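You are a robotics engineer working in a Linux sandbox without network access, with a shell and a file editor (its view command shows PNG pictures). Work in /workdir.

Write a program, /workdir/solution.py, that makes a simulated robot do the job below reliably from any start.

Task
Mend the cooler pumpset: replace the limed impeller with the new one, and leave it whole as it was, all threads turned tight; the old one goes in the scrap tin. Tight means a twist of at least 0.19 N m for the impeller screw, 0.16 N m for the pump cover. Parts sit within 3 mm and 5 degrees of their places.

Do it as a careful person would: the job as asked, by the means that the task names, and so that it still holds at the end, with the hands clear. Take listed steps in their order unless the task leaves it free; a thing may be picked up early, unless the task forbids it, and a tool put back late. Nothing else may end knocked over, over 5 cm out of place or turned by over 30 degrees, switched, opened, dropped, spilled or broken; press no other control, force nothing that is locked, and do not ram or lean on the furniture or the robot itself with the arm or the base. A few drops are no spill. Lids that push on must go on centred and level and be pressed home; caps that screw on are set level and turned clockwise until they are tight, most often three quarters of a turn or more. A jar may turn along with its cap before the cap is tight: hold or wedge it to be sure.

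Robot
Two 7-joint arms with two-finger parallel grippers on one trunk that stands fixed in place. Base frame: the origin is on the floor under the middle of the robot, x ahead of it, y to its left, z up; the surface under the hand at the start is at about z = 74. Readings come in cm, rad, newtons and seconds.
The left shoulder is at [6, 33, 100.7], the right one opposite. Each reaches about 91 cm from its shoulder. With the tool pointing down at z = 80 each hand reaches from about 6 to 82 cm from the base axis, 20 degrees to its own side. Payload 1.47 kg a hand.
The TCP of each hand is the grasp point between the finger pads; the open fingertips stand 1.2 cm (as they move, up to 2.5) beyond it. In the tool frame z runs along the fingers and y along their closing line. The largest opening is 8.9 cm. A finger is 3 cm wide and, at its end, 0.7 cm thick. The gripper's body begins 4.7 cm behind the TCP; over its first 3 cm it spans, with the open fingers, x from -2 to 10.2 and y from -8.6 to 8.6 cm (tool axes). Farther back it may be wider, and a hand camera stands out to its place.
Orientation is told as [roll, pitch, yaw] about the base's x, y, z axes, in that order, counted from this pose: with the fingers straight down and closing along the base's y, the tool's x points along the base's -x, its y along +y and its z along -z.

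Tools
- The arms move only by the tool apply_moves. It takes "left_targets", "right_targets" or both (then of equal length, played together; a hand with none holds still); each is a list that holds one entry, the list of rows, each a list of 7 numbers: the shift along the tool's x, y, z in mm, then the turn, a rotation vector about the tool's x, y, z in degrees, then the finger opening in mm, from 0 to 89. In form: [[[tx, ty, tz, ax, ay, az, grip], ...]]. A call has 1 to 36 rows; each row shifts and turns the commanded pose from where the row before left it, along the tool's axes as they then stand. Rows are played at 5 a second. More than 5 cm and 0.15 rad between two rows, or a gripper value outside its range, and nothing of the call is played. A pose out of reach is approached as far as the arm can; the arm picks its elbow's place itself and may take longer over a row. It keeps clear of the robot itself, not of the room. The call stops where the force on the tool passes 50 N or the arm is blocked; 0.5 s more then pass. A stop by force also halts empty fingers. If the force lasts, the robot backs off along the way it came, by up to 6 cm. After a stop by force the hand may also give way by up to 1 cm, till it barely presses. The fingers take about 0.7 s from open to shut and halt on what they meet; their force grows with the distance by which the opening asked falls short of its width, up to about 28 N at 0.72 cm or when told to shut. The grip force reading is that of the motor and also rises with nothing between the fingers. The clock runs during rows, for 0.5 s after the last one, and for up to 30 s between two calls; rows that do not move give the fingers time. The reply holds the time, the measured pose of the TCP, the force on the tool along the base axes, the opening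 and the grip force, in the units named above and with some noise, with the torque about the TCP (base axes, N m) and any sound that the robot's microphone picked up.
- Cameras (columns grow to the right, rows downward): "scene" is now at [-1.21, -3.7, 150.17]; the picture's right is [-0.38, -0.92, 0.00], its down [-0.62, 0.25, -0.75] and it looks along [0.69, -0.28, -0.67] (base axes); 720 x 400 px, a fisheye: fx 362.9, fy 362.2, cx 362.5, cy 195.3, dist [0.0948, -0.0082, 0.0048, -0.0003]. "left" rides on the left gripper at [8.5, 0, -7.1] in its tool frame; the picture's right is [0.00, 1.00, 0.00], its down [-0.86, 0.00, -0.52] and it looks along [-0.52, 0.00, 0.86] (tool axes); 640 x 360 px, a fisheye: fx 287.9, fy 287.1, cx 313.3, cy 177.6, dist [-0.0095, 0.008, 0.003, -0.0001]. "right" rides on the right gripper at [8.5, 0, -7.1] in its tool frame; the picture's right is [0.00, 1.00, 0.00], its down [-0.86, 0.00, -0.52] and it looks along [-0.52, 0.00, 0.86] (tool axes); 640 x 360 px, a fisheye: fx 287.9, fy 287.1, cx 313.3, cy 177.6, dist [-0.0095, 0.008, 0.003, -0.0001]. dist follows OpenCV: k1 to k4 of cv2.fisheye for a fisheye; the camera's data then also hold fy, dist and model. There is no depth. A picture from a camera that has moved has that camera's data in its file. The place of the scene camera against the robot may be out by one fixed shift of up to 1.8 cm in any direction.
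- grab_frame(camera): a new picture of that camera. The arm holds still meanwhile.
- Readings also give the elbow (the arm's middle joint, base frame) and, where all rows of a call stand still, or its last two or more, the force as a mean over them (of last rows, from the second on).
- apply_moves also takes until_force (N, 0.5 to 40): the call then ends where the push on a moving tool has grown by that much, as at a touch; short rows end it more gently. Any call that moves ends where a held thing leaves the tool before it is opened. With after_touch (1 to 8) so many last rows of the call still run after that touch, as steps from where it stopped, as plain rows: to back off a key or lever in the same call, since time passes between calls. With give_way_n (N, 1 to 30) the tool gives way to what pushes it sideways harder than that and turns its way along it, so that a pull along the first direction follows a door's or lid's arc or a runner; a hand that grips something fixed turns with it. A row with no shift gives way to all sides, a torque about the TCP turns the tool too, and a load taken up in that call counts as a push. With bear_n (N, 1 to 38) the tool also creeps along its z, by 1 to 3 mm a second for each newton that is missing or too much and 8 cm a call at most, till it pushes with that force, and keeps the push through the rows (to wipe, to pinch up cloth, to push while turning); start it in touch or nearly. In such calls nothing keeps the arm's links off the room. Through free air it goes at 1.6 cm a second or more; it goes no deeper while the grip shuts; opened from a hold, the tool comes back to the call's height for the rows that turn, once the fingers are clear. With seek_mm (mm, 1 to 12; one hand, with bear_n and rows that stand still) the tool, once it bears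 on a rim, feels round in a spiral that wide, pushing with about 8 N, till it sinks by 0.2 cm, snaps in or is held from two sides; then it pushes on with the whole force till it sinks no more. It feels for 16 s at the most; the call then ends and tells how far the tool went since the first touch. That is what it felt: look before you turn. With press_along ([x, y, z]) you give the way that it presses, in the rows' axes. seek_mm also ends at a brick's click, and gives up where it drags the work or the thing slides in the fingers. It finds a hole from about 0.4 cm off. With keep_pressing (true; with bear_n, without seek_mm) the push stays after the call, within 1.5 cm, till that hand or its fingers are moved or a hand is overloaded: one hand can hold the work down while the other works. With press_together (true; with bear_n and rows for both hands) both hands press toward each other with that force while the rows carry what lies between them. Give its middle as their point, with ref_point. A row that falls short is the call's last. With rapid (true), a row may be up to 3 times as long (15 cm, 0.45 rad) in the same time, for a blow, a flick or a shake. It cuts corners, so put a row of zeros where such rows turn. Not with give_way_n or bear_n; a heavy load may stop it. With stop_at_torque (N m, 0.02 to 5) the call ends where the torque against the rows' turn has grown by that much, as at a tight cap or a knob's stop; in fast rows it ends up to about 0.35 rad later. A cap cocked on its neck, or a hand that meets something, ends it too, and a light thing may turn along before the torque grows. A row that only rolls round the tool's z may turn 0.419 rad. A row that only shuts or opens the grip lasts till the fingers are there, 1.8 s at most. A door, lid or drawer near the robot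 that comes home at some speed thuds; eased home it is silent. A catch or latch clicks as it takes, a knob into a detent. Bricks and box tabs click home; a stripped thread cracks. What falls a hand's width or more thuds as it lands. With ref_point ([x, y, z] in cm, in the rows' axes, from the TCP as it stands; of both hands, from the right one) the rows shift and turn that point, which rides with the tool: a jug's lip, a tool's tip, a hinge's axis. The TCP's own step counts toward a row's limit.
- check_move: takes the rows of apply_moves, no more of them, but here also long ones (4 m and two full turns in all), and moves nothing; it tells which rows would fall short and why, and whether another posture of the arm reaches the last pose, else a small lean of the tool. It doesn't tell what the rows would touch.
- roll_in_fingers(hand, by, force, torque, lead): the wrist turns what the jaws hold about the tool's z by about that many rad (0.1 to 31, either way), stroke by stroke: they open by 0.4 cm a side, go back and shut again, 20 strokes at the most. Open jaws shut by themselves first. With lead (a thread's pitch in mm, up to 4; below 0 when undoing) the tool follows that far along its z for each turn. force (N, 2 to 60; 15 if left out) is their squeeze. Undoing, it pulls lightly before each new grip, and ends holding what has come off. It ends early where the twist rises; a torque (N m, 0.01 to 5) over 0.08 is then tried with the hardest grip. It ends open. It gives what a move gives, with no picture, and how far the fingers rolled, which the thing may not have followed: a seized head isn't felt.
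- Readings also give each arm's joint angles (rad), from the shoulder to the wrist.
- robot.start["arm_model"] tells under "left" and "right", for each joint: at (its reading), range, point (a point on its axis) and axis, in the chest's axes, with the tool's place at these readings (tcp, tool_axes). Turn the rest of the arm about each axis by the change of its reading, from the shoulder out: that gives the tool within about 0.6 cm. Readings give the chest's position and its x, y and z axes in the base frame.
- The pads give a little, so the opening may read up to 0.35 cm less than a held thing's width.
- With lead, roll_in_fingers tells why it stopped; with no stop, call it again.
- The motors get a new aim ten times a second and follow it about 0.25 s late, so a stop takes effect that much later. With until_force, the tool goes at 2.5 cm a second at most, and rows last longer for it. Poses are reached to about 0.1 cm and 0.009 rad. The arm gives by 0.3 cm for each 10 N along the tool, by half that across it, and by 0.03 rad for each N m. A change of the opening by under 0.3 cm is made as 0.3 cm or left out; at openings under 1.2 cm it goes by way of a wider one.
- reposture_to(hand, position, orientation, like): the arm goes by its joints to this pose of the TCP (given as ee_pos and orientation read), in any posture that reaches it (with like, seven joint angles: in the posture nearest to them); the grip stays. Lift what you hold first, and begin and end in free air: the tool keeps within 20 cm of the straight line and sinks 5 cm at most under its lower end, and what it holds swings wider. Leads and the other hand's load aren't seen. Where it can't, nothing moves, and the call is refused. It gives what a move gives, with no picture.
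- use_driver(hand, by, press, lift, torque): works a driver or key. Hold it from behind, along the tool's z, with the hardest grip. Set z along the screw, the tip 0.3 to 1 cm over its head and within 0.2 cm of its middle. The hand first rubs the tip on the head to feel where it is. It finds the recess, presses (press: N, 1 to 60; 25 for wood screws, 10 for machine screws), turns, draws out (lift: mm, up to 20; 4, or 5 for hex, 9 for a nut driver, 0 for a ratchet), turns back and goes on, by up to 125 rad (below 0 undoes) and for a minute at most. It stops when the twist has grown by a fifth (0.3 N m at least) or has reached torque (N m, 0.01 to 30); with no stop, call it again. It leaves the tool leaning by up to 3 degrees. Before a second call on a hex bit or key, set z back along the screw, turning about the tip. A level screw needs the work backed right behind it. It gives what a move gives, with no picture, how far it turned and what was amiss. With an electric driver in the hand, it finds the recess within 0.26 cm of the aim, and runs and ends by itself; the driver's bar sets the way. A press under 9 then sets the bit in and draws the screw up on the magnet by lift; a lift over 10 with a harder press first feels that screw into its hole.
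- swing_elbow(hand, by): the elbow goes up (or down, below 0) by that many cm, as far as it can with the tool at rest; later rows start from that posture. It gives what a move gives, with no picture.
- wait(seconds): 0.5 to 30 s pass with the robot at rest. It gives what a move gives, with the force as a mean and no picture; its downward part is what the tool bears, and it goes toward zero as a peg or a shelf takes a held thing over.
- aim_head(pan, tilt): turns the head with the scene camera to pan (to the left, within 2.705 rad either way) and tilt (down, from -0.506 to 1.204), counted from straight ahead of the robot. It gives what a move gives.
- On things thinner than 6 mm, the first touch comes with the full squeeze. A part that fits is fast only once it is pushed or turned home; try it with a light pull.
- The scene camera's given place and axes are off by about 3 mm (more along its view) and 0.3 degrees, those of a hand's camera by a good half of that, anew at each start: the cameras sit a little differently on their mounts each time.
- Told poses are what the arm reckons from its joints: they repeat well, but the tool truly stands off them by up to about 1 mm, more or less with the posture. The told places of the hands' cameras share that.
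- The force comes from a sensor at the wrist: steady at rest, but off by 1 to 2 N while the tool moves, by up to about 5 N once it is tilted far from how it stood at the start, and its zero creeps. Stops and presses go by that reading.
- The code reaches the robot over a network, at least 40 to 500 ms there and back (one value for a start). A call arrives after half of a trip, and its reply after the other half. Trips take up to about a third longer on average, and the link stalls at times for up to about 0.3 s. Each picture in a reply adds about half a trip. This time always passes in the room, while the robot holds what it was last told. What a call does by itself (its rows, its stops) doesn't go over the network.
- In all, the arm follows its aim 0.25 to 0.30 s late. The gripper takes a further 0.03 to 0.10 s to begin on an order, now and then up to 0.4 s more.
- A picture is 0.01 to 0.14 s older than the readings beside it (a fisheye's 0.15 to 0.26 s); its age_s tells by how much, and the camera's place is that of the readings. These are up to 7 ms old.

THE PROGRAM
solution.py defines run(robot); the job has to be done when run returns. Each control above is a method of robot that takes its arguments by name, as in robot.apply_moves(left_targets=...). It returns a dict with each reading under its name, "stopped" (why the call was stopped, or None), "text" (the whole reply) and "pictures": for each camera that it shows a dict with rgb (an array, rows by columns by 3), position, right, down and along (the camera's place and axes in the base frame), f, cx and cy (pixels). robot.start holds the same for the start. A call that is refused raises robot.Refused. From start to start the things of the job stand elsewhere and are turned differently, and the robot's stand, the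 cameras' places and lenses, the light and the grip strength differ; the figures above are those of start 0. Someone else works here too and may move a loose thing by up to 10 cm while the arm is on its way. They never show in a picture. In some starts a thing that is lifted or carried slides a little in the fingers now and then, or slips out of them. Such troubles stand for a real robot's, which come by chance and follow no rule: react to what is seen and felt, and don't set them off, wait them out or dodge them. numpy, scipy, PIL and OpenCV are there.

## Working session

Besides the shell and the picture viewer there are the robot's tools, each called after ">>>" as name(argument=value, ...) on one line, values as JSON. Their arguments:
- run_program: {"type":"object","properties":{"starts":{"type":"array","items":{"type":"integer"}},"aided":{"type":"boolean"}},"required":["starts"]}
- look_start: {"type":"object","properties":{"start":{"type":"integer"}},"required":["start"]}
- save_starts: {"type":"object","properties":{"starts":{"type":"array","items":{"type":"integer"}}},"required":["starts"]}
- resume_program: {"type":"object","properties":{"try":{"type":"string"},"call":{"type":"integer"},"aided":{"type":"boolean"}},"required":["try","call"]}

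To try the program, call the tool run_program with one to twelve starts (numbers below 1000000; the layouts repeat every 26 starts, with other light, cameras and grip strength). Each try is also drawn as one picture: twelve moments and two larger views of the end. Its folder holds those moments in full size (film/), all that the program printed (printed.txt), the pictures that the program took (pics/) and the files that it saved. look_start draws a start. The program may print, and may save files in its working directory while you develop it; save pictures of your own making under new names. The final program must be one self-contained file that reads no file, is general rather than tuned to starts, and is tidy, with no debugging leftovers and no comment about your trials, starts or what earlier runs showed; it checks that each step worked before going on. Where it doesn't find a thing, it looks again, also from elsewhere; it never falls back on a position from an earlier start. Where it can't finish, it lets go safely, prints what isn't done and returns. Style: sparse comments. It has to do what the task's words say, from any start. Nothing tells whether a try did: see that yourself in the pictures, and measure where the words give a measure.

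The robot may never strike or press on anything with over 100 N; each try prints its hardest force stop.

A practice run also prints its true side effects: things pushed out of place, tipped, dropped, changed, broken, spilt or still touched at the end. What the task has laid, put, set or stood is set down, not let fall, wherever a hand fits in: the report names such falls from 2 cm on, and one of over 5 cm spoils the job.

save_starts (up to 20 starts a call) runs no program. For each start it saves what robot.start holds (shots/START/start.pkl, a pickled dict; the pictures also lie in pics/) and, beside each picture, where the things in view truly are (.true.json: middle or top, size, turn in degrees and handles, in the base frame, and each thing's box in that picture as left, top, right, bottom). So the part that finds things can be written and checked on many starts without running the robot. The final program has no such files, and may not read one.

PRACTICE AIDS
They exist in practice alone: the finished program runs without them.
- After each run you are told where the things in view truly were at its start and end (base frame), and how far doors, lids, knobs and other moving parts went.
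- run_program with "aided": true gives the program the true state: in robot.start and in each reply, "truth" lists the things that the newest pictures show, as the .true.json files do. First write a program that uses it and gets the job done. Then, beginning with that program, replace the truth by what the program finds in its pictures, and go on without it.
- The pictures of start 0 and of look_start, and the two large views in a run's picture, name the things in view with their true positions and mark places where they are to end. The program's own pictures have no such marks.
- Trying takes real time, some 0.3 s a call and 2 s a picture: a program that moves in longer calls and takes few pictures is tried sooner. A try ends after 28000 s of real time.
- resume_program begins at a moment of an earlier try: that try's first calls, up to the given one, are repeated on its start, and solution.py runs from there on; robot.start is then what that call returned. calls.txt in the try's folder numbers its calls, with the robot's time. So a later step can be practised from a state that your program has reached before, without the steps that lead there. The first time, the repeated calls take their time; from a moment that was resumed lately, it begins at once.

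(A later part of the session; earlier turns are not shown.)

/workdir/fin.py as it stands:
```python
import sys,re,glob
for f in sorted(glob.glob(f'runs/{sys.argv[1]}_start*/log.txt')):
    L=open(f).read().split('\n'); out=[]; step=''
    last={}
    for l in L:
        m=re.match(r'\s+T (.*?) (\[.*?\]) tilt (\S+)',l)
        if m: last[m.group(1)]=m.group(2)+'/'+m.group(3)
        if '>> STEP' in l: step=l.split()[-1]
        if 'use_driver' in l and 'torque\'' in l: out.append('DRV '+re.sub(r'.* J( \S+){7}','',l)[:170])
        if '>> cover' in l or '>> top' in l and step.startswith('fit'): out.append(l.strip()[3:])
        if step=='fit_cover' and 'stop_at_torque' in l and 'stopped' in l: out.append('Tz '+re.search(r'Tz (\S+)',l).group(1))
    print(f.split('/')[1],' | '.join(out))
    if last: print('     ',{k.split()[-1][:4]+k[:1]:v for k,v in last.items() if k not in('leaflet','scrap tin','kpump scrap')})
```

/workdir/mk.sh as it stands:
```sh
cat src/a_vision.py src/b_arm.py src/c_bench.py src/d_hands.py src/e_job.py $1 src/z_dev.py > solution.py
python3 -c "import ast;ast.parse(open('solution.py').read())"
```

```bash
cd /workdir && cat src/e_job.py src/z_dev.py
```

```text
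class Job(Handling):
    """The steps of the repair. Each may leave a part in the hand, and each can be begun again after trouble."""

    def over_seat(self, part, height=0.0, below_top_yaw=0.0):
        yaw = self.worker.yaws(self.pump)[1] - below_top_yaw
        return Pose(self.seat(part) + (part.grip + height) * UP, yaw)

    def hover(self, part, below_top_yaw):
        self.worker.opening = part.width + 1.6
        self.travel(self.worker, self.over_seat(part, part.height - part.grip + 4.4, below_top_yaw))

    def feel_top(self, part):
        """How far the part stands proud of its seat, felt with the shut fingertips."""
        arm = self.worker
        pose = Pose(self.seat(part) + (part.height + 2.44) * UP, arm.aim.yaw)
        arm.go(pose.raised(1.0), None, 0.0, step=2.0)
        proud = arm.lower(pose, force=2.0, step=0.12, past=0.8, short=part.rest + 0.2)
        arm.go(pose.raised(proud + 0.6))
        log('top', part.name, proud)
        if not -0.35 < proud < part.rest + 0.3:
            raise part.lose(self.seat(part) + part.middle * UP, f'the {part.name} does not sit on the pump')
        return proud

    def pinch(self, arm, pose):
        """Sets the fingertips down on the screw's flange and shuts them on its low head."""
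        gap = arm.lower(pose, force=2.0, step=0.08, past=0.35, short=0.3)
        if arm.go(arm.aim.raised(-0.05), 0.0, empty=True):
            arm.go(0.0)
        return gap

    def regrip(self, part, height, below_top_yaw):
        """Takes a new hold of a part on the pump; returns how high it stands."""
        arm, pose = self.worker, self.over_seat(part, height, below_top_yaw)
        if part is self.screw:
            lifted = replace(arm.aim, p=pose.p + 0.3 * UP)
            arm.go(1.35, lifted, replace(lifted, yaw=pose.yaw), None)
            height += self.pinch(arm, pose)
            log('screw height', height)
            return height
        moves = [part.width + 1.2, replace(arm.aim, yaw=pose.yaw)]
        if arm.z > pose.p[2] + 0.6:
            arm.go(*moves)
            moves = []
            if arm.lower(pose, force=5.0, step=0.5) > 0.4:
                raise part.lose(self.seat(part) + part.middle * UP, f'the fingers met something above the {part.name}')
        self.shut(arm, part, *moves, pose, None)
        return height

    def stroke(self, part, angle, **options):
        """Turns the gripped part along its thread, clockwise if the angle is positive."""
        arm, start = self.worker, self.worker.aim
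        goal = replace(start.raised(-part.thread * angle / 360), yaw=start.yaw - angle)
        stopped = arm.go(goal, empty=True, **options)
        return start.yaw - arm.pose.yaw, stopped

    def is_free(self, part):
        """Whether the gripped part follows a light pull."""
        arm = self.worker
        if not arm.holds(part.width):
            return False
        arm.go(arm.aim.raised(0.22), None, None, empty=True)
        if arm.read('force')[2] < -2.2 or not arm.holds(part.width):
            return False
        return not arm.go(arm.aim.raised(0.3), step=0.1, until_force=2.5) and arm.holds(part.width)

    def unscrew(self, part):
        """Turns the part back with the fingers; returns whether it came free."""
        self.hover(part, 300)
        height = max(self.feel_top(part), 0)
        for count in range(12):
            height = self.regrip(part, height, 300)
            if count >= 3 and height < 0.15:
                break
            turned = -self.stroke(part, -300)[0] * self.worker.holds(part.width)
            height = min(height + turned / 360 * part.thread, part.rest)
            if height > 0.8 * part.rest and self.is_free(part):
                return True
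        return False

    def lift_off(self, part, force):
        arm = self.worker
        self.hold(arm, part, arm.aim)
        clear = arm.within_reach(self.over_seat(part, part.entry + 0.2, arm.yaws(self.pump)[1] - arm.aim.yaw))
        if all(arm.go(clear, step=0.3, until_force=force) for _ in range(3)):
            part.state = 'fitted'
            raise Trouble(f'the {part.name} does not come off')
        self.put_away(arm)

    def insert(self, part):
        """Lowers the held part onto the pump, as far as it goes by itself."""
        arm, pose = self.worker, self.over_seat(part, part.rest)
        self.travel(arm, pose.raised(part.entry - part.rest + 1.5), step=3.0)
        gap = arm.lower(pose, force=2.5, step=0.08 * part.entry, past=0.9)
        log('insert', part.name, gap)
        if gap > 0.2 * part.entry:
            arm.go(None, None, None, bear_n=5, seek_mm=4)
            gap = arm.z - pose.p[2]
            log('seek', gap)
        if gap > 0.3 * part.entry:
            raise part.lose(None, f'the {part.name} does not go into its place')
        part.state = 'fitted'

    def set_on(self, part):
        """Ends with the part resting on the pump and the fingers round it."""
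        if part.state == 'fitted':
            self.hover(part, 0)
            self.regrip(part, part.rest, 0)
            return
        if self.plan_grip(self.worker, part, 90)[0] > 3.2:
            self.shift(part)
        self.take(self.worker, part)
        self.insert(part)

    def drive(self, angle, **options):
        """Works the screwdriver on the screw; returns whether it turned so far or, with a torque, came tight."""
        arm, part = self.right, self.driver
        self.take(arm, part)
        if arm.width > 3.27:
            self.flats += 90
            self.let_go(arm, self.holster)
            self.take(arm, part)
        self.holster = np.append(arm.aim.p[:2], self.holster[2])
        arm.go(arm.within_reach(arm.aim.raised(part.entry + 0.7)), step=1.0)
        recess = self.seat(self.screw) + (self.screw.height - 0.2) * UP
        for short in (0.0, 0.15, 0.0, 0.25):
            aim = recess - short * heading(arm.bearing(recess))
            pose = arm.within_reach(Pose(aim + part.grip * UP, arm.yaws(aim)[1]), 63.3)
            over = [pose.placing((part.grip + height) * UP, aim) for height in (3.4, 0.85)]
            self.travel(arm, over[0], step=3.0)
            early = arm.lower(over[1], force=3.0, step=0.4, short=0.15)
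            if early > 1.0:
                raise Trouble('the screwdriver has slid in the fingers')
            arm.go(pose.placing((part.grip + 0.85 + (early + 0.6) * (early > 0.15)) * UP, aim), None, None)
            reply = self.link.call('use_driver', hand=arm.name, by=np.radians(angle), press=10, lift=4, **options)
            arm.resync()
            arm.check_load()
            why = reply['stopped'] or ''
            log('tip', arm.pose.beyond(part.grip) - self.seat(self.screw))
            if apart(arm.pose.beyond(part.grip), recess) < 0.45:
                if 'twist' in why or 'torque' in why if options else not why:
                    return True
        return False

    def survey(self):
        views = self.overview()
        wanted = {self.strainer: TABLE + self.strainer.seat, self.driver: TABLE + 0.76, self.new: TABLE, self.tin: TABLE}
        for part, z in wanted.items():
            at, score = part.fit(views, BENCH, z)
            log('survey', part.name, at, score)
            if score > 0.3:
                part.at = at
        for part in wanted:
            if part.at is None:
                raise Trouble(f'the {part.name} is not to be seen')
        self.pump = self.strainer.at - self.strainer.seat * UP
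        self.holster = self.driver.at
        self.worker = self.left if self.pump[1] > 2.0 else self.right

    def locate_pump(self):
        arm, part = self.worker, self.strainer
        part.at, arm.opening = self.seat(part), part.width + 2.6
        self.travel(arm, self.over_seat(part, 3.5, 90))
        self.sight(arm, part)
        self.pump = part.at - part.seat * UP
        self.pump[2] += self.feel_top(part)
        for _ in range(3):
            pose = self.over_seat(part, 0, 90)
            arm.go(part.width + 2.0, replace(arm.aim, yaw=pose.yaw))
            if arm.lower(pose, force=5.0, step=0.5) > 0.4:
                raise Trouble('the fingers met something above the strainer')
            self.pump[:2] = self.centre(arm, part, pose).p[:2]
            log('pump', self.pump)
            if apart(self.pump, pose.p) < 0.2:
                break

    def remove_strainer(self):
        if self.strainer.state == 'fitted':
            if apart(self.worker.aim.p, self.pump) > 0.5 or self.worker.opening == 0:
                self.hover(self.strainer, 0)
            self.regrip(self.strainer, 0, 0)
            self.lift_off(self.strainer, 40)

    def remove_cover(self):
        if self.cover.state == 'fitted':
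            if not self.unscrew(self.cover):
                raise Trouble('the cover does not come undone')
            self.lift_off(self.cover, 10)

    def loosen_screw(self):
        if not self.drive(-140):
            raise Trouble('the screwdriver does not turn the screw')

    def remove_impeller(self):
        """The screw is undone with the fingers, and then rides off loose in the impeller's bore."""
        arm, part = self.worker, self.old
        if part.state != 'fitted':
            return
        self.record()
        if self.screw.state == 'lost':
            self.hover(part, 0)
        elif self.unscrew(self.screw):
            arm.lower(replace(self.over_seat(self.screw, self.screw.rest), yaw=arm.aim.yaw), force=2.0, step=0.08, past=0.1)
        else:
            arm.release()
            self.loosen_screw()
            raise Trouble('the screw was still too tight for the fingers')
        self.regrip(part, 0, 0)
        self.screw.state, self.screw.at = 'riding', None
        self.lift_off(part, 10)

    def fit_impeller(self):
        self.set_on(self.new)
        self.worker.release()
        if self.feel_top(self.new) > 0.15:
            raise self.new.lose(self.seat(self.new), 'the new impeller stands proud')

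    def pick_screw(self):
        arm, part = self.worker, self.screw
        if self.plan_grip(arm, self.old, 90)[0] > 3.2:
            self.shift(self.old)
        for _ in range(4):
            pose, stood = self.plan_grip(arm, self.old, 90)[1], self.old.at
            if pose is None:
                raise Trouble('the screw is out of reach')
            arm.opening = 2.2
            self.travel(arm, pose.raised(6.0))
            if self.sight(arm, self.old):
                break
        if apart(stood, self.old.at) < 0.3:
            self.old.at = stood
        pose = replace(pose, p=self.hole(part) + part.grip * UP)
        arm.go(pose.raised(1.5), step=2.0)
        arm.lower(pose.raised(0.15), force=3.0, step=0.3)
        pose.yaw += 90
        arm.go(0.9, 2.2, replace(arm.aim, yaw=pose.yaw), 0.9, 1.28, pose.raised(0.25), None)
        self.pinch(arm, pose)
        if arm.width < 0.3:
            raise part.lose(part.at, 'the screw is no longer in the limed impeller')
        if not arm.holds(part.width):
            raise Trouble('the fingers missed the screw')
        self.hold(arm, part, pose)

    def fit_screw(self):
        arm, part = self.worker, self.screw
        if part.state == 'lost':
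            seen = self.old.fit(self.look_round(self.old), around(self.old.at, 12.0), TABLE)[0]
            self.old.at = seen if apart(seen, self.old.at) > 0.5 else self.old.at
            self.retrieve(part)
        if part.state == 'fitted':
            self.hover(part, 0)
            height = self.regrip(part, max(self.feel_top(part), 0), 0)
        else:
            self.pick_screw()
            try:
                arm.go(arm.aim.raised(1.8), step=0.5)
                self.insert(part)
            except Trouble:
                # A screw that slips over a bore is felt for there first.
                for state, place in (('riding', self.old.at), ('fitted', self.pump)):
                    if not arm.load and apart(part.at, place) < 4.0:
                        part.state = state
                raise
            arm.go(arm.aim.raised(-0.05))
            arm.load, height = None, part.rest
        for _ in range(10):
            turned, stopped = self.stroke(part, 300, stop_at_torque=0.08)
            height = max(height - part.thread * turned / 360, 0)
            if stopped and height < 0.1:
                break
            height = self.regrip(part, height, 0)
        arm.release()
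        if self.feel_top(part) > 0.15:
            raise Trouble('the screw has not run in')

    def tighten_screw(self):
        if not self.drive(720, torque=0.38):
            raise Trouble('the screw did not come tight')

    def is_tight(self, part, twist):
        """Turns the gripped part on in small steps; returns whether it resists with this twist, read at rest."""
        for _ in range(8):
            self.stroke(part, 1.5)
            log('twist', self.worker.read('torque')[2])
            if self.worker.read('torque')[2] > twist:
                return True
        return False

    def fit_cover(self):
        part = self.cover
        self.set_on(part)
        done = 0.0
        for _ in range(8):
            angle, pace = (217, 23.5) if done < 600 else (140, 4.0)
            turned, stopped = self.stroke(part, angle, roll=pace, stop_at_torque=0.28)
            done += turned
            tight = stopped and self.is_tight(part, 0.26)
            if tight:
                break
            self.regrip(part, max(part.rest - part.thread * done / 360, 0), 0)
        log('cover', done)
        self.worker.release()
        if self.feel_top(part) > 0.12 or not tight:
            self.remove_cover()
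            raise Trouble('the cover did not run down tight')

    def fit_strainer(self):
        arm, part = self.worker, self.strainer
        self.set_on(part)
        arm.go(arm.aim.raised(-3.4), step=0.15, until_force=36)
        arm.resync()
        if self.is_free(part):
            raise Trouble('the strainer has not snapped on')
        arm.release()
        if self.feel_top(part) > 0.12:
            raise Trouble('the strainer stands proud')

    def scrap_old(self):
        part = self.old
        arm = min(self.arms, key=lambda one: apart(one.shoulder, self.tin.at))
        if self.plan_grip(arm, part, 0)[0] > 3.2 and apart(part.at, self.tin.at) > 7:
            self.shift(part)
        self.take(arm, part, centred=False)
        for _ in range(4):
            self.travel(arm, self.plan_put(arm, self.tin.at).raised(9.0), step=3.0)
            if self.sight(arm, self.tin):
                break
        self.put(arm, self.tin.at + 0.4 * UP)
        self.travel(arm, Pose(part.at + 13 * UP, arm.aim.yaw))
        self.sight(arm, self.tin)
        self.sight(arm, part)
        if apart(part.at, self.tin.at) > 4.0:
            raise Trouble('the limed impeller is not in the tin')

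    def stand_back(self):
        self.empty_hands()
        for arm in self.arms:
            self.park(arm)


def run(robot):
    job = Job(robot)
    steps = [job.survey, job.locate_pump, job.remove_strainer, job.remove_cover, job.loosen_screw,
             job.remove_impeller, job.fit_impeller, job.fit_screw, job.tighten_screw, job.fit_cover,
             job.fit_strainer, job.scrap_old, job.stand_back]
    failures = 0
    while steps and failures < 12:
        try:
            job.clear_up()
            log('STEP', steps[0].__name__)
            steps[0]()
            steps, failures = steps[1:], 0
            job.left.mishaps, job.right.mishaps = [], []
        except Trouble as trouble:
            print(f'Trouble: {trouble}.')
            log('TROUBLE', trouble)
            failures += 1
    if steps:
        print('Not done:', ', '.join(step.__name__.replace('_', ' ') for step in steps))
        if job.holster is not None:
            with suppress(Trouble):
                job.stand_back()


# ---------------- development wrapper ----------------
import traceback
_f = open('log.txt', 'w')
_print = print
def _p(*a):
    _print(*a, file=_f, flush=True)
np.set_printoptions(precision=2, suppress=True)
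_state = {'n': 0, 'clock': 0, 'seen': {}}

def log(*a):
    _p('   >>', *[round(v, 2) if isinstance(v, float) else v for v in a])

class _Spy:
    def __init__(s, robot):
        s.r = robot; s.start = robot.start; s.Refused = robot.Refused; s.rel = {}; s.last = robot.start; s.h = 'right'
    def __getattr__(s, name):
        f = getattr(s.r, name)
        def g(**kw):
            rep = f(**kw)
            _state['n'] += 1
            h = kw.get('hand') or ('left' if 'left_targets' in kw else 'right' if 'right_targets' in kw else s.h)
            s.h = h
            opts = {k: (round(float(v), 2) if isinstance(v, float) else v) for k, v in kw.items() if not k.endswith('_targets') and k not in ('hand', 'position', 'orientation', 'like')}
            if 'left_ee_pos' in rep:
                s.last = rep
                n = len(kw.get(h + '_targets', [[]])[0])
                ex = [l for l in rep['text'].split('\n') if l and not l.startswith(('left_', 'right_', 'chest', 'head', 'clock', 'stopped: stopped in', 'stopped in', 'left joints allow', 'right joints allow'))]
                st = (rep['stopped'] or '').replace('the force on the tool changed by as much as was asked', 'TOUCH').split('; the commanded')[0]
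                _p(_state['n'], 't%.1f' % rep['clock'], h[0].upper(), name if name != 'apply_moves' else 'r%d' % n, opts or '', rep[h + '_ee_pos'],
                      np.round(np.degrees(rep[h + '_orientation']), 1), 'F', rep[h + '_force'], 'Tz', rep[h + '_torque'][2], 'w', rep[h + '_grip_width'], 'J', ' '.join('%.1f' % v for v in rep[h + '_joint angles']), st, *ex)
            else:
                _p(_state['n'], name, opts)
            p = np.array(s.last[h + '_ee_pos']); R = Rotation.from_euler('xyz', s.last[h + '_orientation']).as_matrix() * [-1, 1, -1]
            for t in rep.get('truth', []) or []:
                if 'centre' not in t: continue
                c = np.array(t['centre']); key = (tuple(t['centre']), t.get('tilt'))
                if _state['seen'].get(t['name']) != key:
                    _state['seen'][t['name']] = key
                    rel = (c - p) @ R
                    _p('        T', t['name'], t['centre'], 'tilt', t.get('tilt'), 'yaw', t['yaw'], ('rel %s' % rel) if np.linalg.norm(rel) < 8 else '')
            return rep
        return g

_run = run
def run(robot):
    try:
        _run(_Spy(robot))
    except Exception:
        _p(traceback.format_exc())
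        print(traceback.format_exc().splitlines()[-1])
        for c in ('left', 'right', 'scene'): robot.grab_frame(camera=c)
```

```bash
cd /workdir && cp -r src src_030 && sh mk.sh && wc -l solution.py
```

```text
1627 solution.py
```

>>> run_program(starts=[402,403,404,405,406,407,408,409,410,411,412,413], aided=true)

```text
start 402: the program ran to its end; ended at 1022 s after 327 calls; force stops 0; side effects: none; picture: runs/030_start402/film.png
truly, at the start (base frame, cm): new impeller middle [70.2, -17.4, 75.4], turned -94.0 degrees; pump cover middle [65.0, -5.0, 90.6], turned -90.0 degrees; pump strainer middle [65.0, -5.0, 91.3], turned -90.0 degrees; kpump scrap top [64.8, 19.2, 74.4], turned -70.0 degrees
truly, at the end (base frame, cm): pump cover middle [65.0, -5.0, 90.6], turned 95.0 degrees; pump strainer middle [65.0, -5.0, 91.3], turned -75.0 degrees; limed impeller middle [65.1, 17.9, 75.8], turned -134.0 degrees; kpump scrap top [64.8, 19.2, 74.4], turned -70.0 degrees; stubby screwdriver middle [68.7, -32.0, 79.5], turned -175.0 degrees
Trouble: the screw slipped out of the fingers.
Trouble: the screw does not sit on the pump.

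start 403: the program ran to its end; ended at 737 s after 273 calls; force stops 0; side effects: none; picture: runs/030_start403/film.png
truly, at the start (base frame, cm): new impeller middle [77.3, -19.0, 75.4], turned -41.0 degrees; pump cover middle [65.0, -10.0, 90.6], turned -90.0 degrees; pump strainer middle [65.0, -10.0, 91.3], turned -90.0 degrees; kpump scrap top [71.9, 15.9, 74.4], turned -69.0 degrees
truly, at the end (base frame, cm): pump strainer middle [65.0, -10.0, 91.3], turned -72.0 degrees; limed impeller middle [72.1, 14.5, 75.8], turned -101.0 degrees; kpump scrap top [71.9, 15.9, 74.4], turned -69.0 degrees; stubby screwdriver middle [69.3, -36.9, 79.5], turned 2.0 degrees
Trouble: the limed impeller slipped out of the fingers.

start 404: the program ran to its end; ended at 738 s after 243 calls; force stops 0; side effects: none; picture: runs/030_start404/film.png
truly, at the start (base frame, cm): new impeller middle [56.0, -22.0, 75.4], turned 47.0 degrees; pump cover middle [65.0, -5.0, 90.6], turned -90.0 degrees; pump strainer middle [65.0, -5.0, 91.3], turned -90.0 degrees; kpump scrap top [57.9, 17.2, 74.4], turned -126.0 degrees; scrap tin middle [57.9, 17.2, 75.6], turned -126.0 degrees
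truly, at the end (base frame, cm): pump cover middle [65.0, -5.0, 90.6], turned -130.0 degrees; pump strainer middle [65.0, -5.0, 91.3], turned -89.0 degrees; limed impeller middle [58.7, 18.7, 75.8], turned -116.0 degrees; kpump scrap top [57.9, 17.2, 74.4], turned -126.0 degrees; stubby screwdriver middle [69.0, -31.6, 79.5], turned 92.0 degrees

start 405: the program ran to its end; ended at 852 s after 276 calls; force stops 0; side effects: none; picture: runs/030_start405/film.png
truly, at the start (base frame, cm): new impeller middle [56.2, -28.8, 75.4], turned 135.0 degrees; pump cover middle [65.0, -10.0, 90.6], turned -90.0 degrees; pump strainer middle [65.0, -10.0, 91.3], turned -90.0 degrees; kpump scrap top [60.3, 8.7, 74.4], turned -100.0 degrees
truly, at the end (base frame, cm): pump cover middle [65.0, -10.0, 90.6], turned -131.0 degrees; pump strainer middle [65.0, -10.0, 91.3], turned -74.0 degrees; limed impeller middle [60.4, 9.7, 75.8], turned -113.0 degrees; kpump scrap top [60.3, 8.7, 74.4], turned -100.0 degrees; stubby screwdriver middle [69.3, -37.0, 79.5], turned -1.0 degrees
Trouble: the screw was still too tight for the fingers.

start 406: the program ran to its end; ended at 744 s after 246 calls; force stops 0; side effects: none; picture: runs/030_start406/film.png
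truly, at the start (base frame, cm): new impeller middle [47.0, -6.5, 75.4], turned 101.0 degrees; pump cover middle [65.0, 5.0, 90.6], turned -90.0 degrees; pump strainer middle [65.0, 5.0, 91.3], turned -90.0 degrees; kpump scrap top [63.0, 30.2, 74.4], turned -121.0 degrees
truly, at the end (base frame, cm): pump cover middle [65.0, 5.0, 90.6], turned 110.0 degrees; pump strainer middle [65.0, 5.0, 91.3], turned 29.0 degrees; limed impeller middle [64.0, 30.8, 75.8], turned -162.0 degrees; kpump scrap top [63.0, 30.2, 74.4], turned -121.0 degrees; scrap tin middle [63.0, 30.2, 75.6], turned -121.0 degrees; stubby screwdriver middle [69.3, -22.0, 79.5], turned -2.0 degrees

start 407: the program ran to its end; ended at 697 s after 235 calls; force stops 0; side effects: none; picture: runs/030_start407/film.png
truly, at the start (base frame, cm): new impeller middle [57.2, -18.2, 75.4], turned -148.0 degrees; pump cover middle [70.0, -15.0, 90.6], turned -90.0 degrees; pump strainer middle [70.0, -15.0, 91.3], turned -90.0 degrees; kpump scrap top [73.9, 15.6, 74.4], turned -99.0 degrees
truly, at the end (base frame, cm): pump strainer middle [70.0, -15.0, 91.3], turned -74.0 degrees; limed impeller middle [74.0, 16.5, 75.8], turned -123.0 degrees; kpump scrap top [73.9, 15.6, 74.4], turned -99.0 degrees; stubby screwdriver middle [74.0, -41.6, 79.5], turned 94.0 degrees

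start 408: the program ran to its end; ended at 779 s after 246 calls; force stops 0; side effects: none; picture: runs/030_start408/film.png
truly, at the start (base frame, cm): new impeller middle [51.5, -24.4, 75.4], turned 28.0 degrees; pump cover middle [65.0, 0.0, 90.6], turned -90.0 degrees; pump strainer middle [65.0, 0.0, 91.3], turned -90.0 degrees; kpump scrap top [66.3, 19.1, 74.4], turned -95.0 degrees
truly, at the end (base frame, cm): pump strainer middle [65.0, 0.0, 91.3], turned -75.0 degrees; limed impeller middle [67.0, 20.4, 75.8], turned -108.0 degrees; kpump scrap top [66.3, 19.1, 74.4], turned -95.0 degrees; stubby screwdriver middle [69.4, -26.9, 79.5], turned -1.0 degrees

start 409: the program ran to its end; ended at 702 s after 251 calls; force stops 1, the hardest at 50 N; side effects: none; picture: runs/030_start409/film.png
truly, at the start (base frame, cm): new impeller middle [54.2, -11.1, 75.4], turned -137.0 degrees; pump cover middle [65.0, -10.0, 90.6], turned -90.0 degrees; pump strainer middle [65.0, -10.0, 91.3], turned -90.0 degrees; kpump scrap top [77.7, 14.9, 74.4], turned -91.0 degrees
truly, at the end (base frame, cm): pump strainer middle [65.0, -10.0, 91.3], turned -75.0 degrees; limed impeller middle [77.6, 16.1, 75.8], turned -117.0 degrees; kpump scrap top [77.7, 14.9, 74.4], turned -91.0 degrees; stubby screwdriver middle [69.4, -36.9, 79.5], turned -1.0 degrees

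start 410: the program ran to its end; ended at 680 s after 242 calls; force stops 0; side effects: none; picture: runs/030_start410/film.png
truly, at the start (base frame, cm): new impeller middle [50.4, -6.8, 75.4], turned 108.0 degrees; pump cover middle [65.0, 0.0, 90.6], turned -90.0 degrees; pump strainer middle [65.0, 0.0, 91.3], turned -90.0 degrees; kpump scrap top [68.8, 22.3, 74.4], turned -85.0 degrees
truly, at the end (base frame, cm): pump strainer middle [65.0, 0.0, 91.3], turned -76.0 degrees; limed impeller middle [68.6, 21.2, 75.8], turned -138.0 degrees; kpump scrap top [68.8, 22.3, 74.4], turned -85.0 degrees; stubby screwdriver middle [68.6, -26.9, 79.5], turned 178.0 degrees; scrap tin middle [68.8, 22.3, 75.6], turned -85.0 degrees

start 411: the program ran to its end; ended at 767 s after 258 calls; force stops 0; side effects: none; picture: runs/030_start411/film.png
truly, at the start (base frame, cm): new impeller middle [70.3, -23.3, 75.4], turned -123.0 degrees; pump cover middle [65.0, -10.0, 90.6], turned -90.0 degrees; pump strainer middle [65.0, -10.0, 91.3], turned -90.0 degrees; kpump scrap top [63.6, 25.2, 74.4], turned -67.0 degrees; stubby screwdriver middle [69.0, -36.6, 79.5], turned 90.0 degrees
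truly, at the end (base frame, cm): pump strainer middle [65.0, -10.0, 91.3], turned -77.0 degrees; limed impeller middle [63.4, 26.1, 75.8], turned -101.0 degrees; kpump scrap top [63.6, 25.2, 74.4], turned -67.0 degrees; stubby screwdriver middle [68.6, -37.0, 79.5], turned 180.0 degrees; scrap tin middle [63.6, 25.2, 75.6], turned -67.0 degrees

start 412: the program ran to its end; ended at 676 s after 243 calls; force stops 0; side effects: none; picture: runs/030_start412/film.png
truly, at the start (base frame, cm): new impeller middle [72.7, -18.1, 75.4], turned 6.0 degrees; pump cover middle [65.0, -5.0, 90.6], turned -90.0 degrees; pump strainer middle [65.0, -5.0, 91.3], turned -90.0 degrees; kpump scrap top [73.5, 27.4, 74.4], turned -93.0 degrees
truly, at the end (base frame, cm): pump strainer middle [65.0, -5.0, 91.3], turned -75.0 degrees; limed impeller middle [74.3, 28.5, 75.8], turned -128.0 degrees; kpump scrap top [73.5, 27.4, 74.4], turned -93.0 degrees; stubby screwdriver middle [68.7, -32.0, 79.5], turned 178.0 degrees; scrap tin middle [73.5, 27.4, 75.6], turned -93.0 degrees

start 413: the program ran to its end; ended at 1144 s after 381 calls; force stops 0; side effects: none; picture: runs/030_start413/film.png
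truly, at the start (base frame, cm): new impeller middle [71.3, -21.3, 75.4], turned 121.0 degrees; pump cover middle [65.0, -10.0, 90.6], turned -90.0 degrees; pump strainer middle [65.0, -10.0, 91.3], turned -90.0 degrees; kpump scrap top [73.7, 7.5, 74.4], turned -104.0 degrees
truly, at the end (base frame, cm): pump strainer middle [65.0, -10.0, 91.3], turned -75.0 degrees; limed impeller middle [74.7, 7.8, 75.8], turned -117.0 degrees; kpump scrap top [73.7, 7.4, 74.4], turned -104.0 degrees; stubby screwdriver middle [69.4, -37.0, 79.5], turned -2.0 degrees
Trouble: the screw is no longer in the limed impeller.
Trouble: the fingers met something above the fallen screw.
```

```bash
cd /workdir && python3 fin.py 030; for s in runs/030_start*; do echo $s $(grep -h ">> twist\|>> sink\|>> cover" $s/log.txt | tr -d '>' | tr -s ' ' | tr '\n' ';'); done
```

```text
030_start402 top new impeller -0.03 | top screw -0.52 | top screw -0.01 | DRV  the work gives way under the push turned: 3.875 stopped: the work gives way under the push | DRV  the twist has grown turned: 0.593 stopped: the twist has grown | Tz 0.06 | cover 721.21 | top cover -0.03 | top strainer -0.0
      {'impen': '[65.0, -5.0, 90.3]/0', 'covep': '[65.0, -5.0, 90.6]/0', 'strap': '[65.0, -5.0, 91.3]/0', 'scres': '[68.7, -32.0, 79.5]/83', 'cano': '[101.0, -47.0, 83.3]/0', 'screi': '[65.0, -5.0, 91.4]/0', 'impel': '[65.1, 17.9, 75.8]/0'}
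030_start403 top new impeller -0.05 | top screw -0.01 | DRV  the twist has grown turned: 0.611 stopped: the twist has grown | Tz -0.23 | cover 715.97 | top cover 0.01 | top strainer 0.0
      {'impen': '[65.0, -9.9, 90.3]/0', 'covep': '[65.0, -10.0, 90.6]/0', 'strap': '[65.0, -10.0, 91.3]/0', 'scres': '[69.3, -36.9, 79.5]/83', 'cano': '[101.0, -52.0, 83.3]/0', 'screi': '[65.0, -10.0, 91.4]/0', 'impel': '[72.1, 14.5, 75.8]/0'}
030_start404 top new impeller -0.01 | top screw 0.01 | DRV  the twist has grown turned: 0.576 stopped: the twist has grown | Tz -0.18 | cover 714.91 | top cover -0.0 | top strainer 0.02
      {'impen': '[65.0, -5.0, 90.3]/0', 'covep': '[65.0, -5.0, 90.6]/0', 'strap': '[65.0, -5.0, 91.3]/0', 'scres': '[69.0, -31.6, 79.5]/83', 'cano': '[101.0, -47.0, 83.3]/0', 'screi': '[65.0, -5.0, 91.4]/0', 'impel': '[58.7, 18.7, 75.8]/0'}
030_start405 top new impeller -0.0 | top screw -0.01 | DRV  the twist has grown turned: 0.332 stopped: the twist has grown | Tz -0.2 | cover 715.47 | top cover -0.01 | top strainer 0.0
      {'impen': '[65.0, -9.9, 90.3]/0', 'covep': '[65.0, -10.0, 90.6]/0', 'strap': '[65.0, -10.0, 91.3]/0', 'scres': '[69.3, -37.0, 79.5]/83', 'cano': '[101.0, -52.0, 83.3]/0', 'screi': '[65.0, -10.0, 91.4]/0', 'impel': '[60.4, 9.7, 75.8]/0'}
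030_start406 top new impeller -0.03 | top screw -0.01 | DRV  the twist has grown turned: 0.314 stopped: the twist has grown | Tz -0.25 | cover 716.09 | top cover -0.01 | top strainer -0.01
      {'impen': '[65.0, 5.0, 90.3]/0', 'covep': '[65.0, 5.0, 90.6]/0', 'strap': '[65.0, 5.0, 91.3]/0', 'scres': '[69.3, -22.0, 79.5]/83', 'cano': '[101.0, -37.0, 83.3]/0', 'screi': '[65.0, 5.0, 91.4]/0', 'impel': '[64.0, 30.8, 75.8]/0'}
030_start407 top new impeller -0.04 | top screw -0.01 | DRV  the twist has grown turned: 1.676 stopped: the twist has grown | Tz -0.25 | cover 715.71 | top cover -0.02 | top strainer -0.02
      {'impen': '[70.0, -15.0, 90.3]/0', 'covep': '[70.0, -15.0, 90.6]/0', 'strap': '[70.0, -15.0, 91.3]/0', 'scres': '[74.0, -41.6, 79.5]/83', 'cano': '[106.0, -57.0, 83.3]/0', 'screi': '[70.0, -15.0, 91.4]/0', 'impel': '[74.0, 16.5, 75.8]/0'}
030_start408 top new impeller -0.02 | top screw -0.01 | DRV  the twist has grown turned: 0.349 stopped: the twist has grown | Tz -0.27 | cover 715.48 | top cover -0.01 | top strainer -0.01
      {'impen': '[65.0, 0.1, 90.3]/0', 'covep': '[65.0, 0.0, 90.6]/0', 'strap': '[65.0, 0.0, 91.3]/0', 'scres': '[69.4, -26.9, 79.5]/83', 'cano': '[101.0, -42.0, 83.3]/0', 'screi': '[65.0, 0.0, 91.4]/0', 'impel': '[67.0, 20.4, 75.8]/0'}
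030_start409 top new impeller 0.0 | top screw 0.02 | DRV  the twist has grown stops so far: 1, the hardest at 50 N turned: 0.628 stopped: the twist has grown | Tz -0.3 | cover 714.82 | top cover -0.01 | top strainer -0.0
      {'impen': '[65.0, -9.9, 90.3]/0', 'covep': '[65.0, -10.0, 90.6]/0', 'strap': '[65.0, -10.0, 91.3]/0', 'scres': '[69.4, -36.9, 79.5]/83', 'cano': '[101.0, -52.0, 83.3]/0', 'screi': '[65.0, -10.0, 91.4]/0', 'impel': '[77.6, 16.1, 75.8]/0'}
030_start410 top new impeller -0.03 | top screw -0.01 | DRV  the twist has grown turned: 0.593 stopped: the twist has grown | Tz -0.25 | cover 714.38 | top cover -0.0 | top strainer 0.0
      {'impen': '[65.0, 0.0, 90.3]/0', 'covep': '[65.0, 0.0, 90.6]/0', 'strap': '[65.0, 0.0, 91.3]/0', 'scres': '[68.6, -26.9, 79.5]/83', 'cano': '[101.0, -42.0, 83.3]/0', 'screi': '[65.0, 0.0, 91.4]/0', 'impel': '[68.6, 21.2, 75.8]/0'}
030_start411 top new impeller -0.02 | top screw 0.08 | DRV  the twist has grown turned: 6.318 stopped: the twist has grown | Tz -0.21 | cover 714.14 | top cover -0.01 | top strainer 0.02
      {'impen': '[65.0, -10.0, 90.3]/0', 'covep': '[65.0, -10.0, 90.6]/0', 'strap': '[65.0, -10.0, 91.3]/0', 'scres': '[68.6, -37.0, 79.5]/83', 'cano': '[101.0, -52.0, 83.3]/0', 'screi': '[65.0, -10.0, 91.4]/0', 'impel': '[63.4, 26.1, 75.8]/0'}
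030_start412 top new impeller 0.0 | top screw 0.03 | DRV  the twist has grown turned: 0.314 stopped: the twist has grown | Tz -0.21 | cover 716.62 | top cover 0.03 | top strainer 0.02
      {'impen': '[65.0, -5.0, 90.3]/0', 'covep': '[65.0, -5.0, 90.6]/0', 'strap': '[65.0, -5.0, 91.3]/0', 'scres': '[68.7, -32.0, 79.5]/83', 'cano': '[101.0, -47.0, 83.3]/0', 'screi': '[65.0, -5.0, 91.4]/0', 'impel': '[74.3, 28.5, 75.8]/0'}
030_start413 top new impeller -0.01 | top screw -0.01 | DRV  the twist has grown turned: 0.611 stopped: the twist has grown | Tz -0.2 | cover 715.12 | top cover -0.01 | top strainer -0.01
      {'impen': '[65.0, -10.0, 90.3]/0', 'covep': '[65.0, -10.0, 90.6]/0', 'strap': '[65.0, -10.0, 91.3]/0', 'scres': '[69.4, -37.0, 79.5]/83', 'cano': '[101.0, -52.0, 83.3]/0', 'screi': '[65.0, -10.0, 91.4]/0', 'impel': '[74.7, 7.8, 75.8]/0'}
runs/030_start402 sink 0.06; sink 0.71; sink 0.02; twist 0.75; cover 721.21;
runs/030_start403 sink -0.44; sink 0.07; twist 0.28; cover 715.97;
runs/030_start404 sink 0.07; sink 0.06; twist 0.28; cover 714.91;
runs/030_start405 sink 0.0; sink 0.05; sink 0.06; twist 0.31; cover 715.47;
runs/030_start406 sink 0.02; sink 0.01; twist 0.3; cover 716.09;
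runs/030_start407 sink 0.0; sink 0.01; twist 0.26; twist 0.29; cover 715.71;
runs/030_start408 sink -0.06; sink -0.01; twist 0.3; cover 715.48;
runs/030_start409 sink -0.04; sink 0.01; twist 0.27; cover 714.82;
runs/030_start410 sink 0.0; sink -0.03; twist 0.29; cover 714.38;
runs/030_start411 sink -0.02; sink 0.03; twist 0.32; cover 714.14;
runs/030_start412 sink 0.02; sink 0.08; twist 0.32; cover 716.62;
runs/030_start413 sink 0.02; sink 0.64; sink 0.04; twist 0.25; twist 0.28; cover 715.12;
```

```bash
cd /workdir && grep -n -i "50 N\|passed\|force on the tool\|backed\|crack" runs/030_start*/log.txt | cut -c1-420 | head; cat runs/030_start409/printed.txt | head -20; cat show.sh
```

```text
runs/030_start409/log.txt:252:139 t387.2 R r2  [50.07, 0.03, 79.5] [ -0.3   0.  -53.3] F [0.2, 0.2, -0.3] Tz 0.0 w 0.88 J -0.1 0.7 0.8 1.9 -0.6 0.9 -1.2 stopped in row 2 (right hand): the force on the tool passed its limit at 50 N (the readings are from after the stop) stops so far: 1, the hardest at 50 N
runs/030_start409/log.txt:254:140 t388.1 R r1  [50.07, 0.04, 79.51] [ -0.3   0.  -53.3] F [0.2, 0.4, -0.2] Tz 0.0 w 0.88 J -0.1 0.7 0.8 1.9 -0.6 0.9 -1.2  stops so far: 1, the hardest at 50 N
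runs/030_start409/log.txt:255:141 t389.5 R r4  [50.17, 0.03, 81.34] [ -0.2   0.  -53.3] F [-0.3, 0.0, -0.1] Tz -0.01 w 0.88 J -0.1 0.6 0.8 1.9 -0.6 0.9 -1.2  stops so far: 1, the hardest at 50 N
runs/030_start409/log.txt:258:142 t393.9 R r18  [65.04, -9.92, 97.14] [-0.1  0.3 -8.9] F [0.0, 0.2, -0.1] Tz 0.0 w 0.88 J -0.2 0.8 0.9 1.2 -0.6 1.5 -2.3  stops so far: 1, the hardest at 50 N
runs/030_start409/log.txt:260:143 t398.4 R r30 {'until_force': 2.5} [65.02, -9.93, 95.35] [-0.2  0.4 -8.9] F [-0.5, 0.2, 0.0] Tz -0.01 w 0.88 J -0.2 0.8 0.9 1.2 -0.6 1.4 -2.3 stopped in row 20 (right hand): TOUCH stops so far: 1, the hardest at 50 N
runs/030_start409/log.txt:262:144 t399.7 R r13 {'until_force': 2.5} [65.03, -9.92, 95.38] [-0.1  0.3 -8.9] F [-0.3, 0.5, 0.0] Tz 0.0 w 0.88 J -0.2 0.8 0.9 1.2 -0.6 1.4 -2.3 stopped in row 3 (right hand): TOUCH stops so far: 1, the hardest at 50 N
runs/030_start409/log.txt:265:145 t402.2 R r3 {'bear_n': 5, 'seek_mm': 4} [64.98, -9.95, 94.86] [ 0.   0.1 -8.9] F [0.1, 0.2, 0.4] Tz -0.02 w 0.88 J -0.2 0.8 0.9 1.2 -0.6 1.4 -2.3 stopped in row 3 (right hand): it sank and bears again, or is held from two sides the right tool went since the first touch: [-0.05, -0.04, -0.51] stops so far: 1, the hardest at 50 N
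runs/030_start409/log.txt:268:146 t403.1 R r1  [64.98, -9.95, 94.86] [ 0.   0.1 -8.9] F [0.2, 0.3, 0.1] Tz -0.02 w 0.88 J -0.2 0.8 0.9 1.2 -0.6 1.4 -2.3  stops so far: 1, the hardest at 50 N
runs/030_start409/log.txt:269:147 t406.7 R r13 {'stop_at_torque': 0.08} [64.99, -9.93, 94.75] [ 0.   0.  50.8] F [0.1, 0.8, 2.3] Tz -0.02 w 0.88 J 0.4 0.6 -0.0 1.3 0.0 1.3 2.6  stops so far: 1, the hardest at 50 N
runs/030_start409/log.txt:271:148 t410.8 R r16  [65.06, -9.93, 94.94] [-0.2  0.2 -8.8] F [0.0, 0.4, -0.4] Tz -0.01 w 1.36 J -0.2 0.8 0.9 1.2 -0.6 1.4 -2.3  stops so far: 1, the hardest at 50 N
show () 
{ 
    grep -B$2 -A$3 "TROUBLE.*$4" runs/$1/log.txt | grep -v " T \(leaf\|oil\)" | sed 's/ J \([-0-9.]* \)\{7\}/ /; s/stopped in row/@/; s/ (right hand)//; s/ (left hand)//; s/until_force/uf/; s/  */ /g' | cut -c1-190
}
```

```bash
cd /workdir && sed -n 238,256p runs/030_start409/log.txt | sed 's/ J \([-0-9.]* \)\{7\}/ /' | cut -c1-220; echo; grep -n -A32 "STEP fit_cover" runs/030_start402/log.txt | sed 's/ J \([-0-9.]* \)\{7\}/ /' | cut -c1-200 | tail -14; grep -B12 -A3 ">> twist" runs/030_start402/log.txt | sed 's/ J \([-0-9.]* \)\{7\}/ /' | cut -c1-220
```

```text
130 t370.0 R r4  [65.0, -9.89, 95.16] [ 0.1 -0.3 -8.8] F [-0.1, 0.3, -0.1] Tz -0.01 w 0.0 
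131 t372.6 R r15 {'until_force': 2.0} [65.01, -9.95, 94.18] [ 0.1 -0.3 -8.8] F [-0.3, 0.1, -0.1] Tz -0.01 w 0.0 stopped in row 10 (right hand): TOUCH
132 t373.5 R r1  [64.92, -9.88, 94.73] [ 0.   0.2 -8.3] F [0.0, 0.0, -0.1] Tz -0.01 w 0.0 
   >> top new impeller 0.0
   >> STEP fit_screw
   >> route right None 0 [ 65. -10.  95.] [50.  0. 84.] [97, 97, 97, 96, 91, 87, 85, 84, 84, 84, 84, 84]
133 t377.6 R r17  [50.04, 0.0, 84.12] [   0.2    0.1 -142.8] F [0.0, 0.1, -0.1] Tz -0.01 w 2.2 
134 grab_frame {'camera': 'right'}
   >> sight limed impeller [49.94  0.03 74.  ] 0.96
135 t379.0 R r2  [50.04, 0.03, 80.86] [   0.2    0.1 -142.9] F [0.2, 0.1, -0.2] Tz -0.01 w 2.2 
136 t380.6 R r5 {'until_force': 3.0} [49.99, -0.07, 79.54] [   0.2    0.1 -142.9] F [-0.1, 0.2, 0.0] Tz -0.01 w 2.2 
137 t384.2 R r10  [50.03, -0.02, 79.63] [  0.   -0.3 -53.3] F [0.3, 0.3, -0.3] Tz 0.0 w 1.24 
138 t386.0 R r8 {'until_force': 2.0} [50.02, -0.0, 79.42] [  0.   -0.3 -53.3] F [0.2, 0.4, -0.3] Tz -0.01 w 1.28 stopped in row 6 (right hand): TOUCH
        T impeller screw [50.1, -0.1, 76.5] tilt 0 yaw -42.0 rel [-0.11  0.    2.92]
139 t387.2 R r2  [50.07, 0.03, 79.5] [ -0.3   0.  -53.3] F [0.2, 0.2, -0.3] Tz 0.0 w 0.88 stopped in row 2 (right hand): the force on the tool passed its limit at 50 N (the readings are from after the stop) stops so far:
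        T impeller screw [50.1, 0.0, 76.5] tilt 1 yaw -41.0 rel [-0.04  0.02  3.  ]
140 t388.1 R r1  [50.07, 0.04, 79.51] [ -0.3   0.  -53.3] F [0.2, 0.4, -0.2] Tz 0.0 w 0.88  stops so far: 1, the hardest at 50 N
141 t389.5 R r4  [50.17, 0.03, 81.34] [ -0.2   0.  -53.3] F [-0.3, 0.0, -0.1] Tz -0.01 w 0.88  stops so far: 1, the hardest at 50 N
        T impeller screw [50.2, 0.0, 78.4] tilt 1 yaw -41.0 rel [-0.04  0.02  2.94]

519-        T pump cover [65.0, -5.0, 91.0] tilt 0 yaw -121.0 rel [0.01 0.01 0.86]
520-288 t921.0 R r14  [65.0, -5.01, 91.84] [-0.1 -0.2 -4.7] F [0.1, 0.3, 0.0] Tz 0.0 w 5.61 
521-289 t923.8 R r10 {'stop_at_torque': 0.28} [65.0, -5.02, 91.69] [ -0.2   0.  138.4] F [0.0, 0.4, 1.9] Tz -0.03 w 5.61 
522-        T pump cover [65.0, -5.0, 90.8] tilt 0 yaw 23.0 rel [-0.01 -0.01  0.89]
523-290 t928.6 R r14  [65.02, -5.01, 91.61] [-0.2 -0.1 -4.8] F [0.1, 0.1, -0.1] Tz 0.02 w 5.58 
524-291 t931.4 R r10 {'stop_at_torque': 0.28} [65.03, -5.02, 91.45] [ -0.2   0.  138.4] F [0.3, 0.7, -0.1] Tz -0.01 w 5.58 
525-        T pump cover [65.0, -5.0, 90.7] tilt 0 yaw 166.0 rel [-0.04  0.01  0.75]
526-292 t936.2 R r14  [65.07, -5.03, 91.46] [ 0.2  0.  -4.6] F [0.0, 0.3, -0.1] Tz 0.02 w 5.51 
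527-293 t941.9 R r35 {'stop_at_torque': 0.28} [65.04, -5.06, 91.4] [  0.4   0.1 -74.7] F [-0.7, -0.1, -0.1] Tz 0.06 w 5.51 stopped in row 19 (right hand): the torque grew by the amount asked
528-        T pump cover [65.0, -5.0, 90.6] tilt 0 yaw 95.0 rel [ 0.07 -0.03  0.8 ]
529-294 t942.9 R r1  [65.04, -5.06, 91.4] [  0.3   0.1 -74.7] F [0.9, -0.2, 0.0] Tz 0.75 w 5.51 
530-   >> twist 0.75
531-   >> cover 721.21
532-295 t944.0 R r1  [65.04, -5.07, 91.4] [  0.3   0.1 -76.2] F [0.1, 0.2, 0.0] Tz -0.02 w 7.11 
287 t916.2 R r10 {'stop_at_torque': 0.28} [65.0, -4.99, 91.86] [  0.    0.  138.2] F [-3.6, -0.5, 0.0] Tz 0.03 w 5.47 
        T pump cover [65.0, -5.0, 91.0] tilt 0 yaw -121.0 rel [0.01 0.01 0.86]
288 t921.0 R r14  [65.0, -5.01, 91.84] [-0.1 -0.2 -4.7] F [0.1, 0.3, 0.0] Tz 0.0 w 5.61 
289 t923.8 R r10 {'stop_at_torque': 0.28} [65.0, -5.02, 91.69] [ -0.2   0.  138.4] F [0.0, 0.4, 1.9] Tz -0.03 w 5.61 
        T pump cover [65.0, -5.0, 90.8] tilt 0 yaw 23.0 rel [-0.01 -0.01  0.89]
290 t928.6 R r14  [65.02, -5.01, 91.61] [-0.2 -0.1 -4.8] F [0.1, 0.1, -0.1] Tz 0.02 w 5.58 
291 t931.4 R r10 {'stop_at_torque': 0.28} [65.03, -5.02, 91.45] [ -0.2   0.  138.4] F [0.3, 0.7, -0.1] Tz -0.01 w 5.58 
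        T pump cover [65.0, -5.0, 90.7] tilt 0 yaw 166.0 rel [-0.04  0.01  0.75]
292 t936.2 R r14  [65.07, -5.03, 91.46] [ 0.2  0.  -4.6] F [0.0, 0.3, -0.1] Tz 0.02 w 5.51 
293 t941.9 R r35 {'stop_at_torque': 0.28} [65.04, -5.06, 91.4] [  0.4   0.1 -74.7] F [-0.7, -0.1, -0.1] Tz 0.06 w 5.51 stopped in row 19 (right hand): the torque grew by the amount asked
        T pump cover [65.0, -5.0, 90.6] tilt 0 yaw 95.0 rel [ 0.07 -0.03  0.8 ]
294 t942.9 R r1  [65.04, -5.06, 91.4] [  0.3   0.1 -74.7] F [0.9, -0.2, 0.0] Tz 0.75 w 5.51 
   >> twist 0.75
   >> cover 721.21
295 t944.0 R r1  [65.04, -5.07, 91.4] [  0.3   0.1 -76.2] F [0.1, 0.2, 0.0] Tz -0.02 w 7.11 
296 t946.6 R r5  [64.97, -5.04, 96.0] [  0.4   0.1 -76.2] F [0.1, 0.1, -0.1] Tz -0.01 w 0.0 
```

```bash
cd /workdir && source show.sh; show 030_start402 14 6 "screw slipped"; echo ------; show 030_start402 8 12 "does not sit"
```

```text
 >> route right None 0 [65. -5. 95.] [50. 4. 84.] [97, 97, 97, 96, 91, 87, 85, 84, 84, 84, 84, 84]
131 t410.9 R r17 [49.99, 4.0, 84.19] [ -0.2 0. -139.9] F [0.0, 0.3, -0.2] Tz 0.0 w 2.21 
132 grab_frame {'camera': 'right'}
 >> sight limed impeller [50. 4.14 74. ] 0.8
133 t412.5 R r2 [50.01, 4.03, 80.93] [ -0.2 0. -139.8] F [0.0, 0.2, -0.3] Tz 0.0 w 2.21 
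134 t414.2 R r5 {'uf': 3.0} [49.99, 4.02, 79.55] [ -0.2 0. -139.8] F [0.0, 0.1, -0.2] Tz 0.0 w 2.21 
135 t418.0 R r10 [50.04, 4.03, 79.66] [ 0.2 -0.2 -49.9] F [0.1, 0.1, -0.3] Tz 0.0 w 1.29 
136 t420.0 R r8 {'uf': 2.0} [50.06, 4.07, 79.46] [ 0.2 -0.2 -49.9] F [-0.1, 0.2, -0.1] Tz 0.0 w 1.29 @ 6: TOUCH
137 t421.3 R r2 [50.05, 4.05, 79.45] [ 0.2 -0.2 -49.9] F [-0.1, 0.2, -0.1] Tz 0.0 w 0.88 
138 t422.9 R r4 [50.0, 4.04, 81.21] [ 0.2 -0.2 -49.9] F [0.1, 0.1, -0.2] Tz -0.01 w 0.88 
 T impeller screw [50.0, 4.0, 78.3] tilt 0 yaw -47.0 rel [-0.02 -0.03 2.91]
 >> route right screw 0 [50. 4. 81.] [65. -5. 97.] [83, 83, 86, 92, 97, 98, 98, 98]
139 t426.5 R r17 [65.05, -4.89, 98.62] [ 0.3 0.3 -4.5] F [-0.1, 0.2, -0.2] Tz 0.0 w 0.0 @ 15: the held thing left the tool heard: thud
 T impeller screw [42.5, 1.3, 76.0] tilt 21 yaw 30.0 
 >> TROUBLE the screw slipped out of the fingers
 >> STEP fit_screw
 >> route right None 0 [65. -5. 99.] [65. -5. 97.] [98, 98, 98]
140 t429.1 R r7 [64.99, -5.05, 96.69] [ 0.2 0.3 -4.6] F [-0.2, 0.1, -0.2] Tz 0.0 w 2.48 
 T impeller screw [37.8, 0.9, 74.8] tilt 180 yaw 10.0 
141 t430.9 R r3 [65.0, -5.07, 95.64] [-0.3 -0.3 -4.6] F [-0.1, 0.2, -0.2] Tz 0.0 w 0.0 
142 t434.9 R r15 {'uf': 2.0} [65.06, -5.0, 94.16] [ 0.2 0.2 -4.7] F [0.0, 0.1, 0.4] Tz 0.0 w 0.0 @ 15: TOUCH
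------
 >> STEP fit_screw
 >> route right None 0 [65. -5. 99.] [65. -5. 97.] [98, 98, 98]
140 t429.1 R r7 [64.99, -5.05, 96.69] [ 0.2 0.3 -4.6] F [-0.2, 0.1, -0.2] Tz 0.0 w 2.48 
 T impeller screw [37.8, 0.9, 74.8] tilt 180 yaw 10.0 
141 t430.9 R r3 [65.0, -5.07, 95.64] [-0.3 -0.3 -4.6] F [-0.1, 0.2, -0.2] Tz 0.0 w 0.0 
142 t434.9 R r15 {'uf': 2.0} [65.06, -5.0, 94.16] [ 0.2 0.2 -4.7] F [0.0, 0.1, 0.4] Tz 0.0 w 0.0 @ 15: TOUCH
143 t435.9 R r1 [65.03, -5.03, 94.79] [ 0.2 0.2 -4.6] F [-0.1, 0.1, -0.4] Tz -0.01 w 0.0 
 >> top screw -0.52
 >> TROUBLE the screw does not sit on the pump
 >> STEP fit_screw
 >> route right None 0 [65. -5. 95.] [51. 7. 84.] [97, 98, 97, 96, 91, 88, 87, 85, 84, 84, 84]
144 t440.3 R r16 [50.58, 7.36, 84.08] [ -0.1 0.1 -100.1] F [0.0, 0.2, -0.2] Tz 0.0 w 8.87 
145 grab_frame {'camera': 'right'}
 >> route right None 0 [51. 7. 84.] [53. 4. 84.] [84, 84, 84, 84, 84, 84, 84]
146 t443.3 R r9 [53.49, 4.0, 84.11] [ 0. 0. -179.8] F [-0.1, 0.2, -0.1] Tz 0.0 w 8.87 
147 grab_frame {'camera': 'right'}
 >> route right None 0 [53. 4. 84.] [48. 1. 84.] [91, 91, 91, 91, 91, 91, 91, 89, 85, 84]
148 t447.5 R r15 [48.31, 0.97, 84.17] [ 0.1 0.2 59.9] F [0.0, 0.1, -0.3] Tz 0.0 w 8.87 
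149 grab_frame {'camera': 'right'}
 >> route right None 0 [48. 1. 84.] [ 72. -8. 101.] [84, 84, 84, 87, 94, 97, 98, 98, 98, 97, 97, 99, 101]
150 t453.3 R r18 [71.92, -8.43, 101.11] [ -5.4 5.4 154.7] F [0.1, 0.4, -0.4] Tz 0.0 w 8.87 
```

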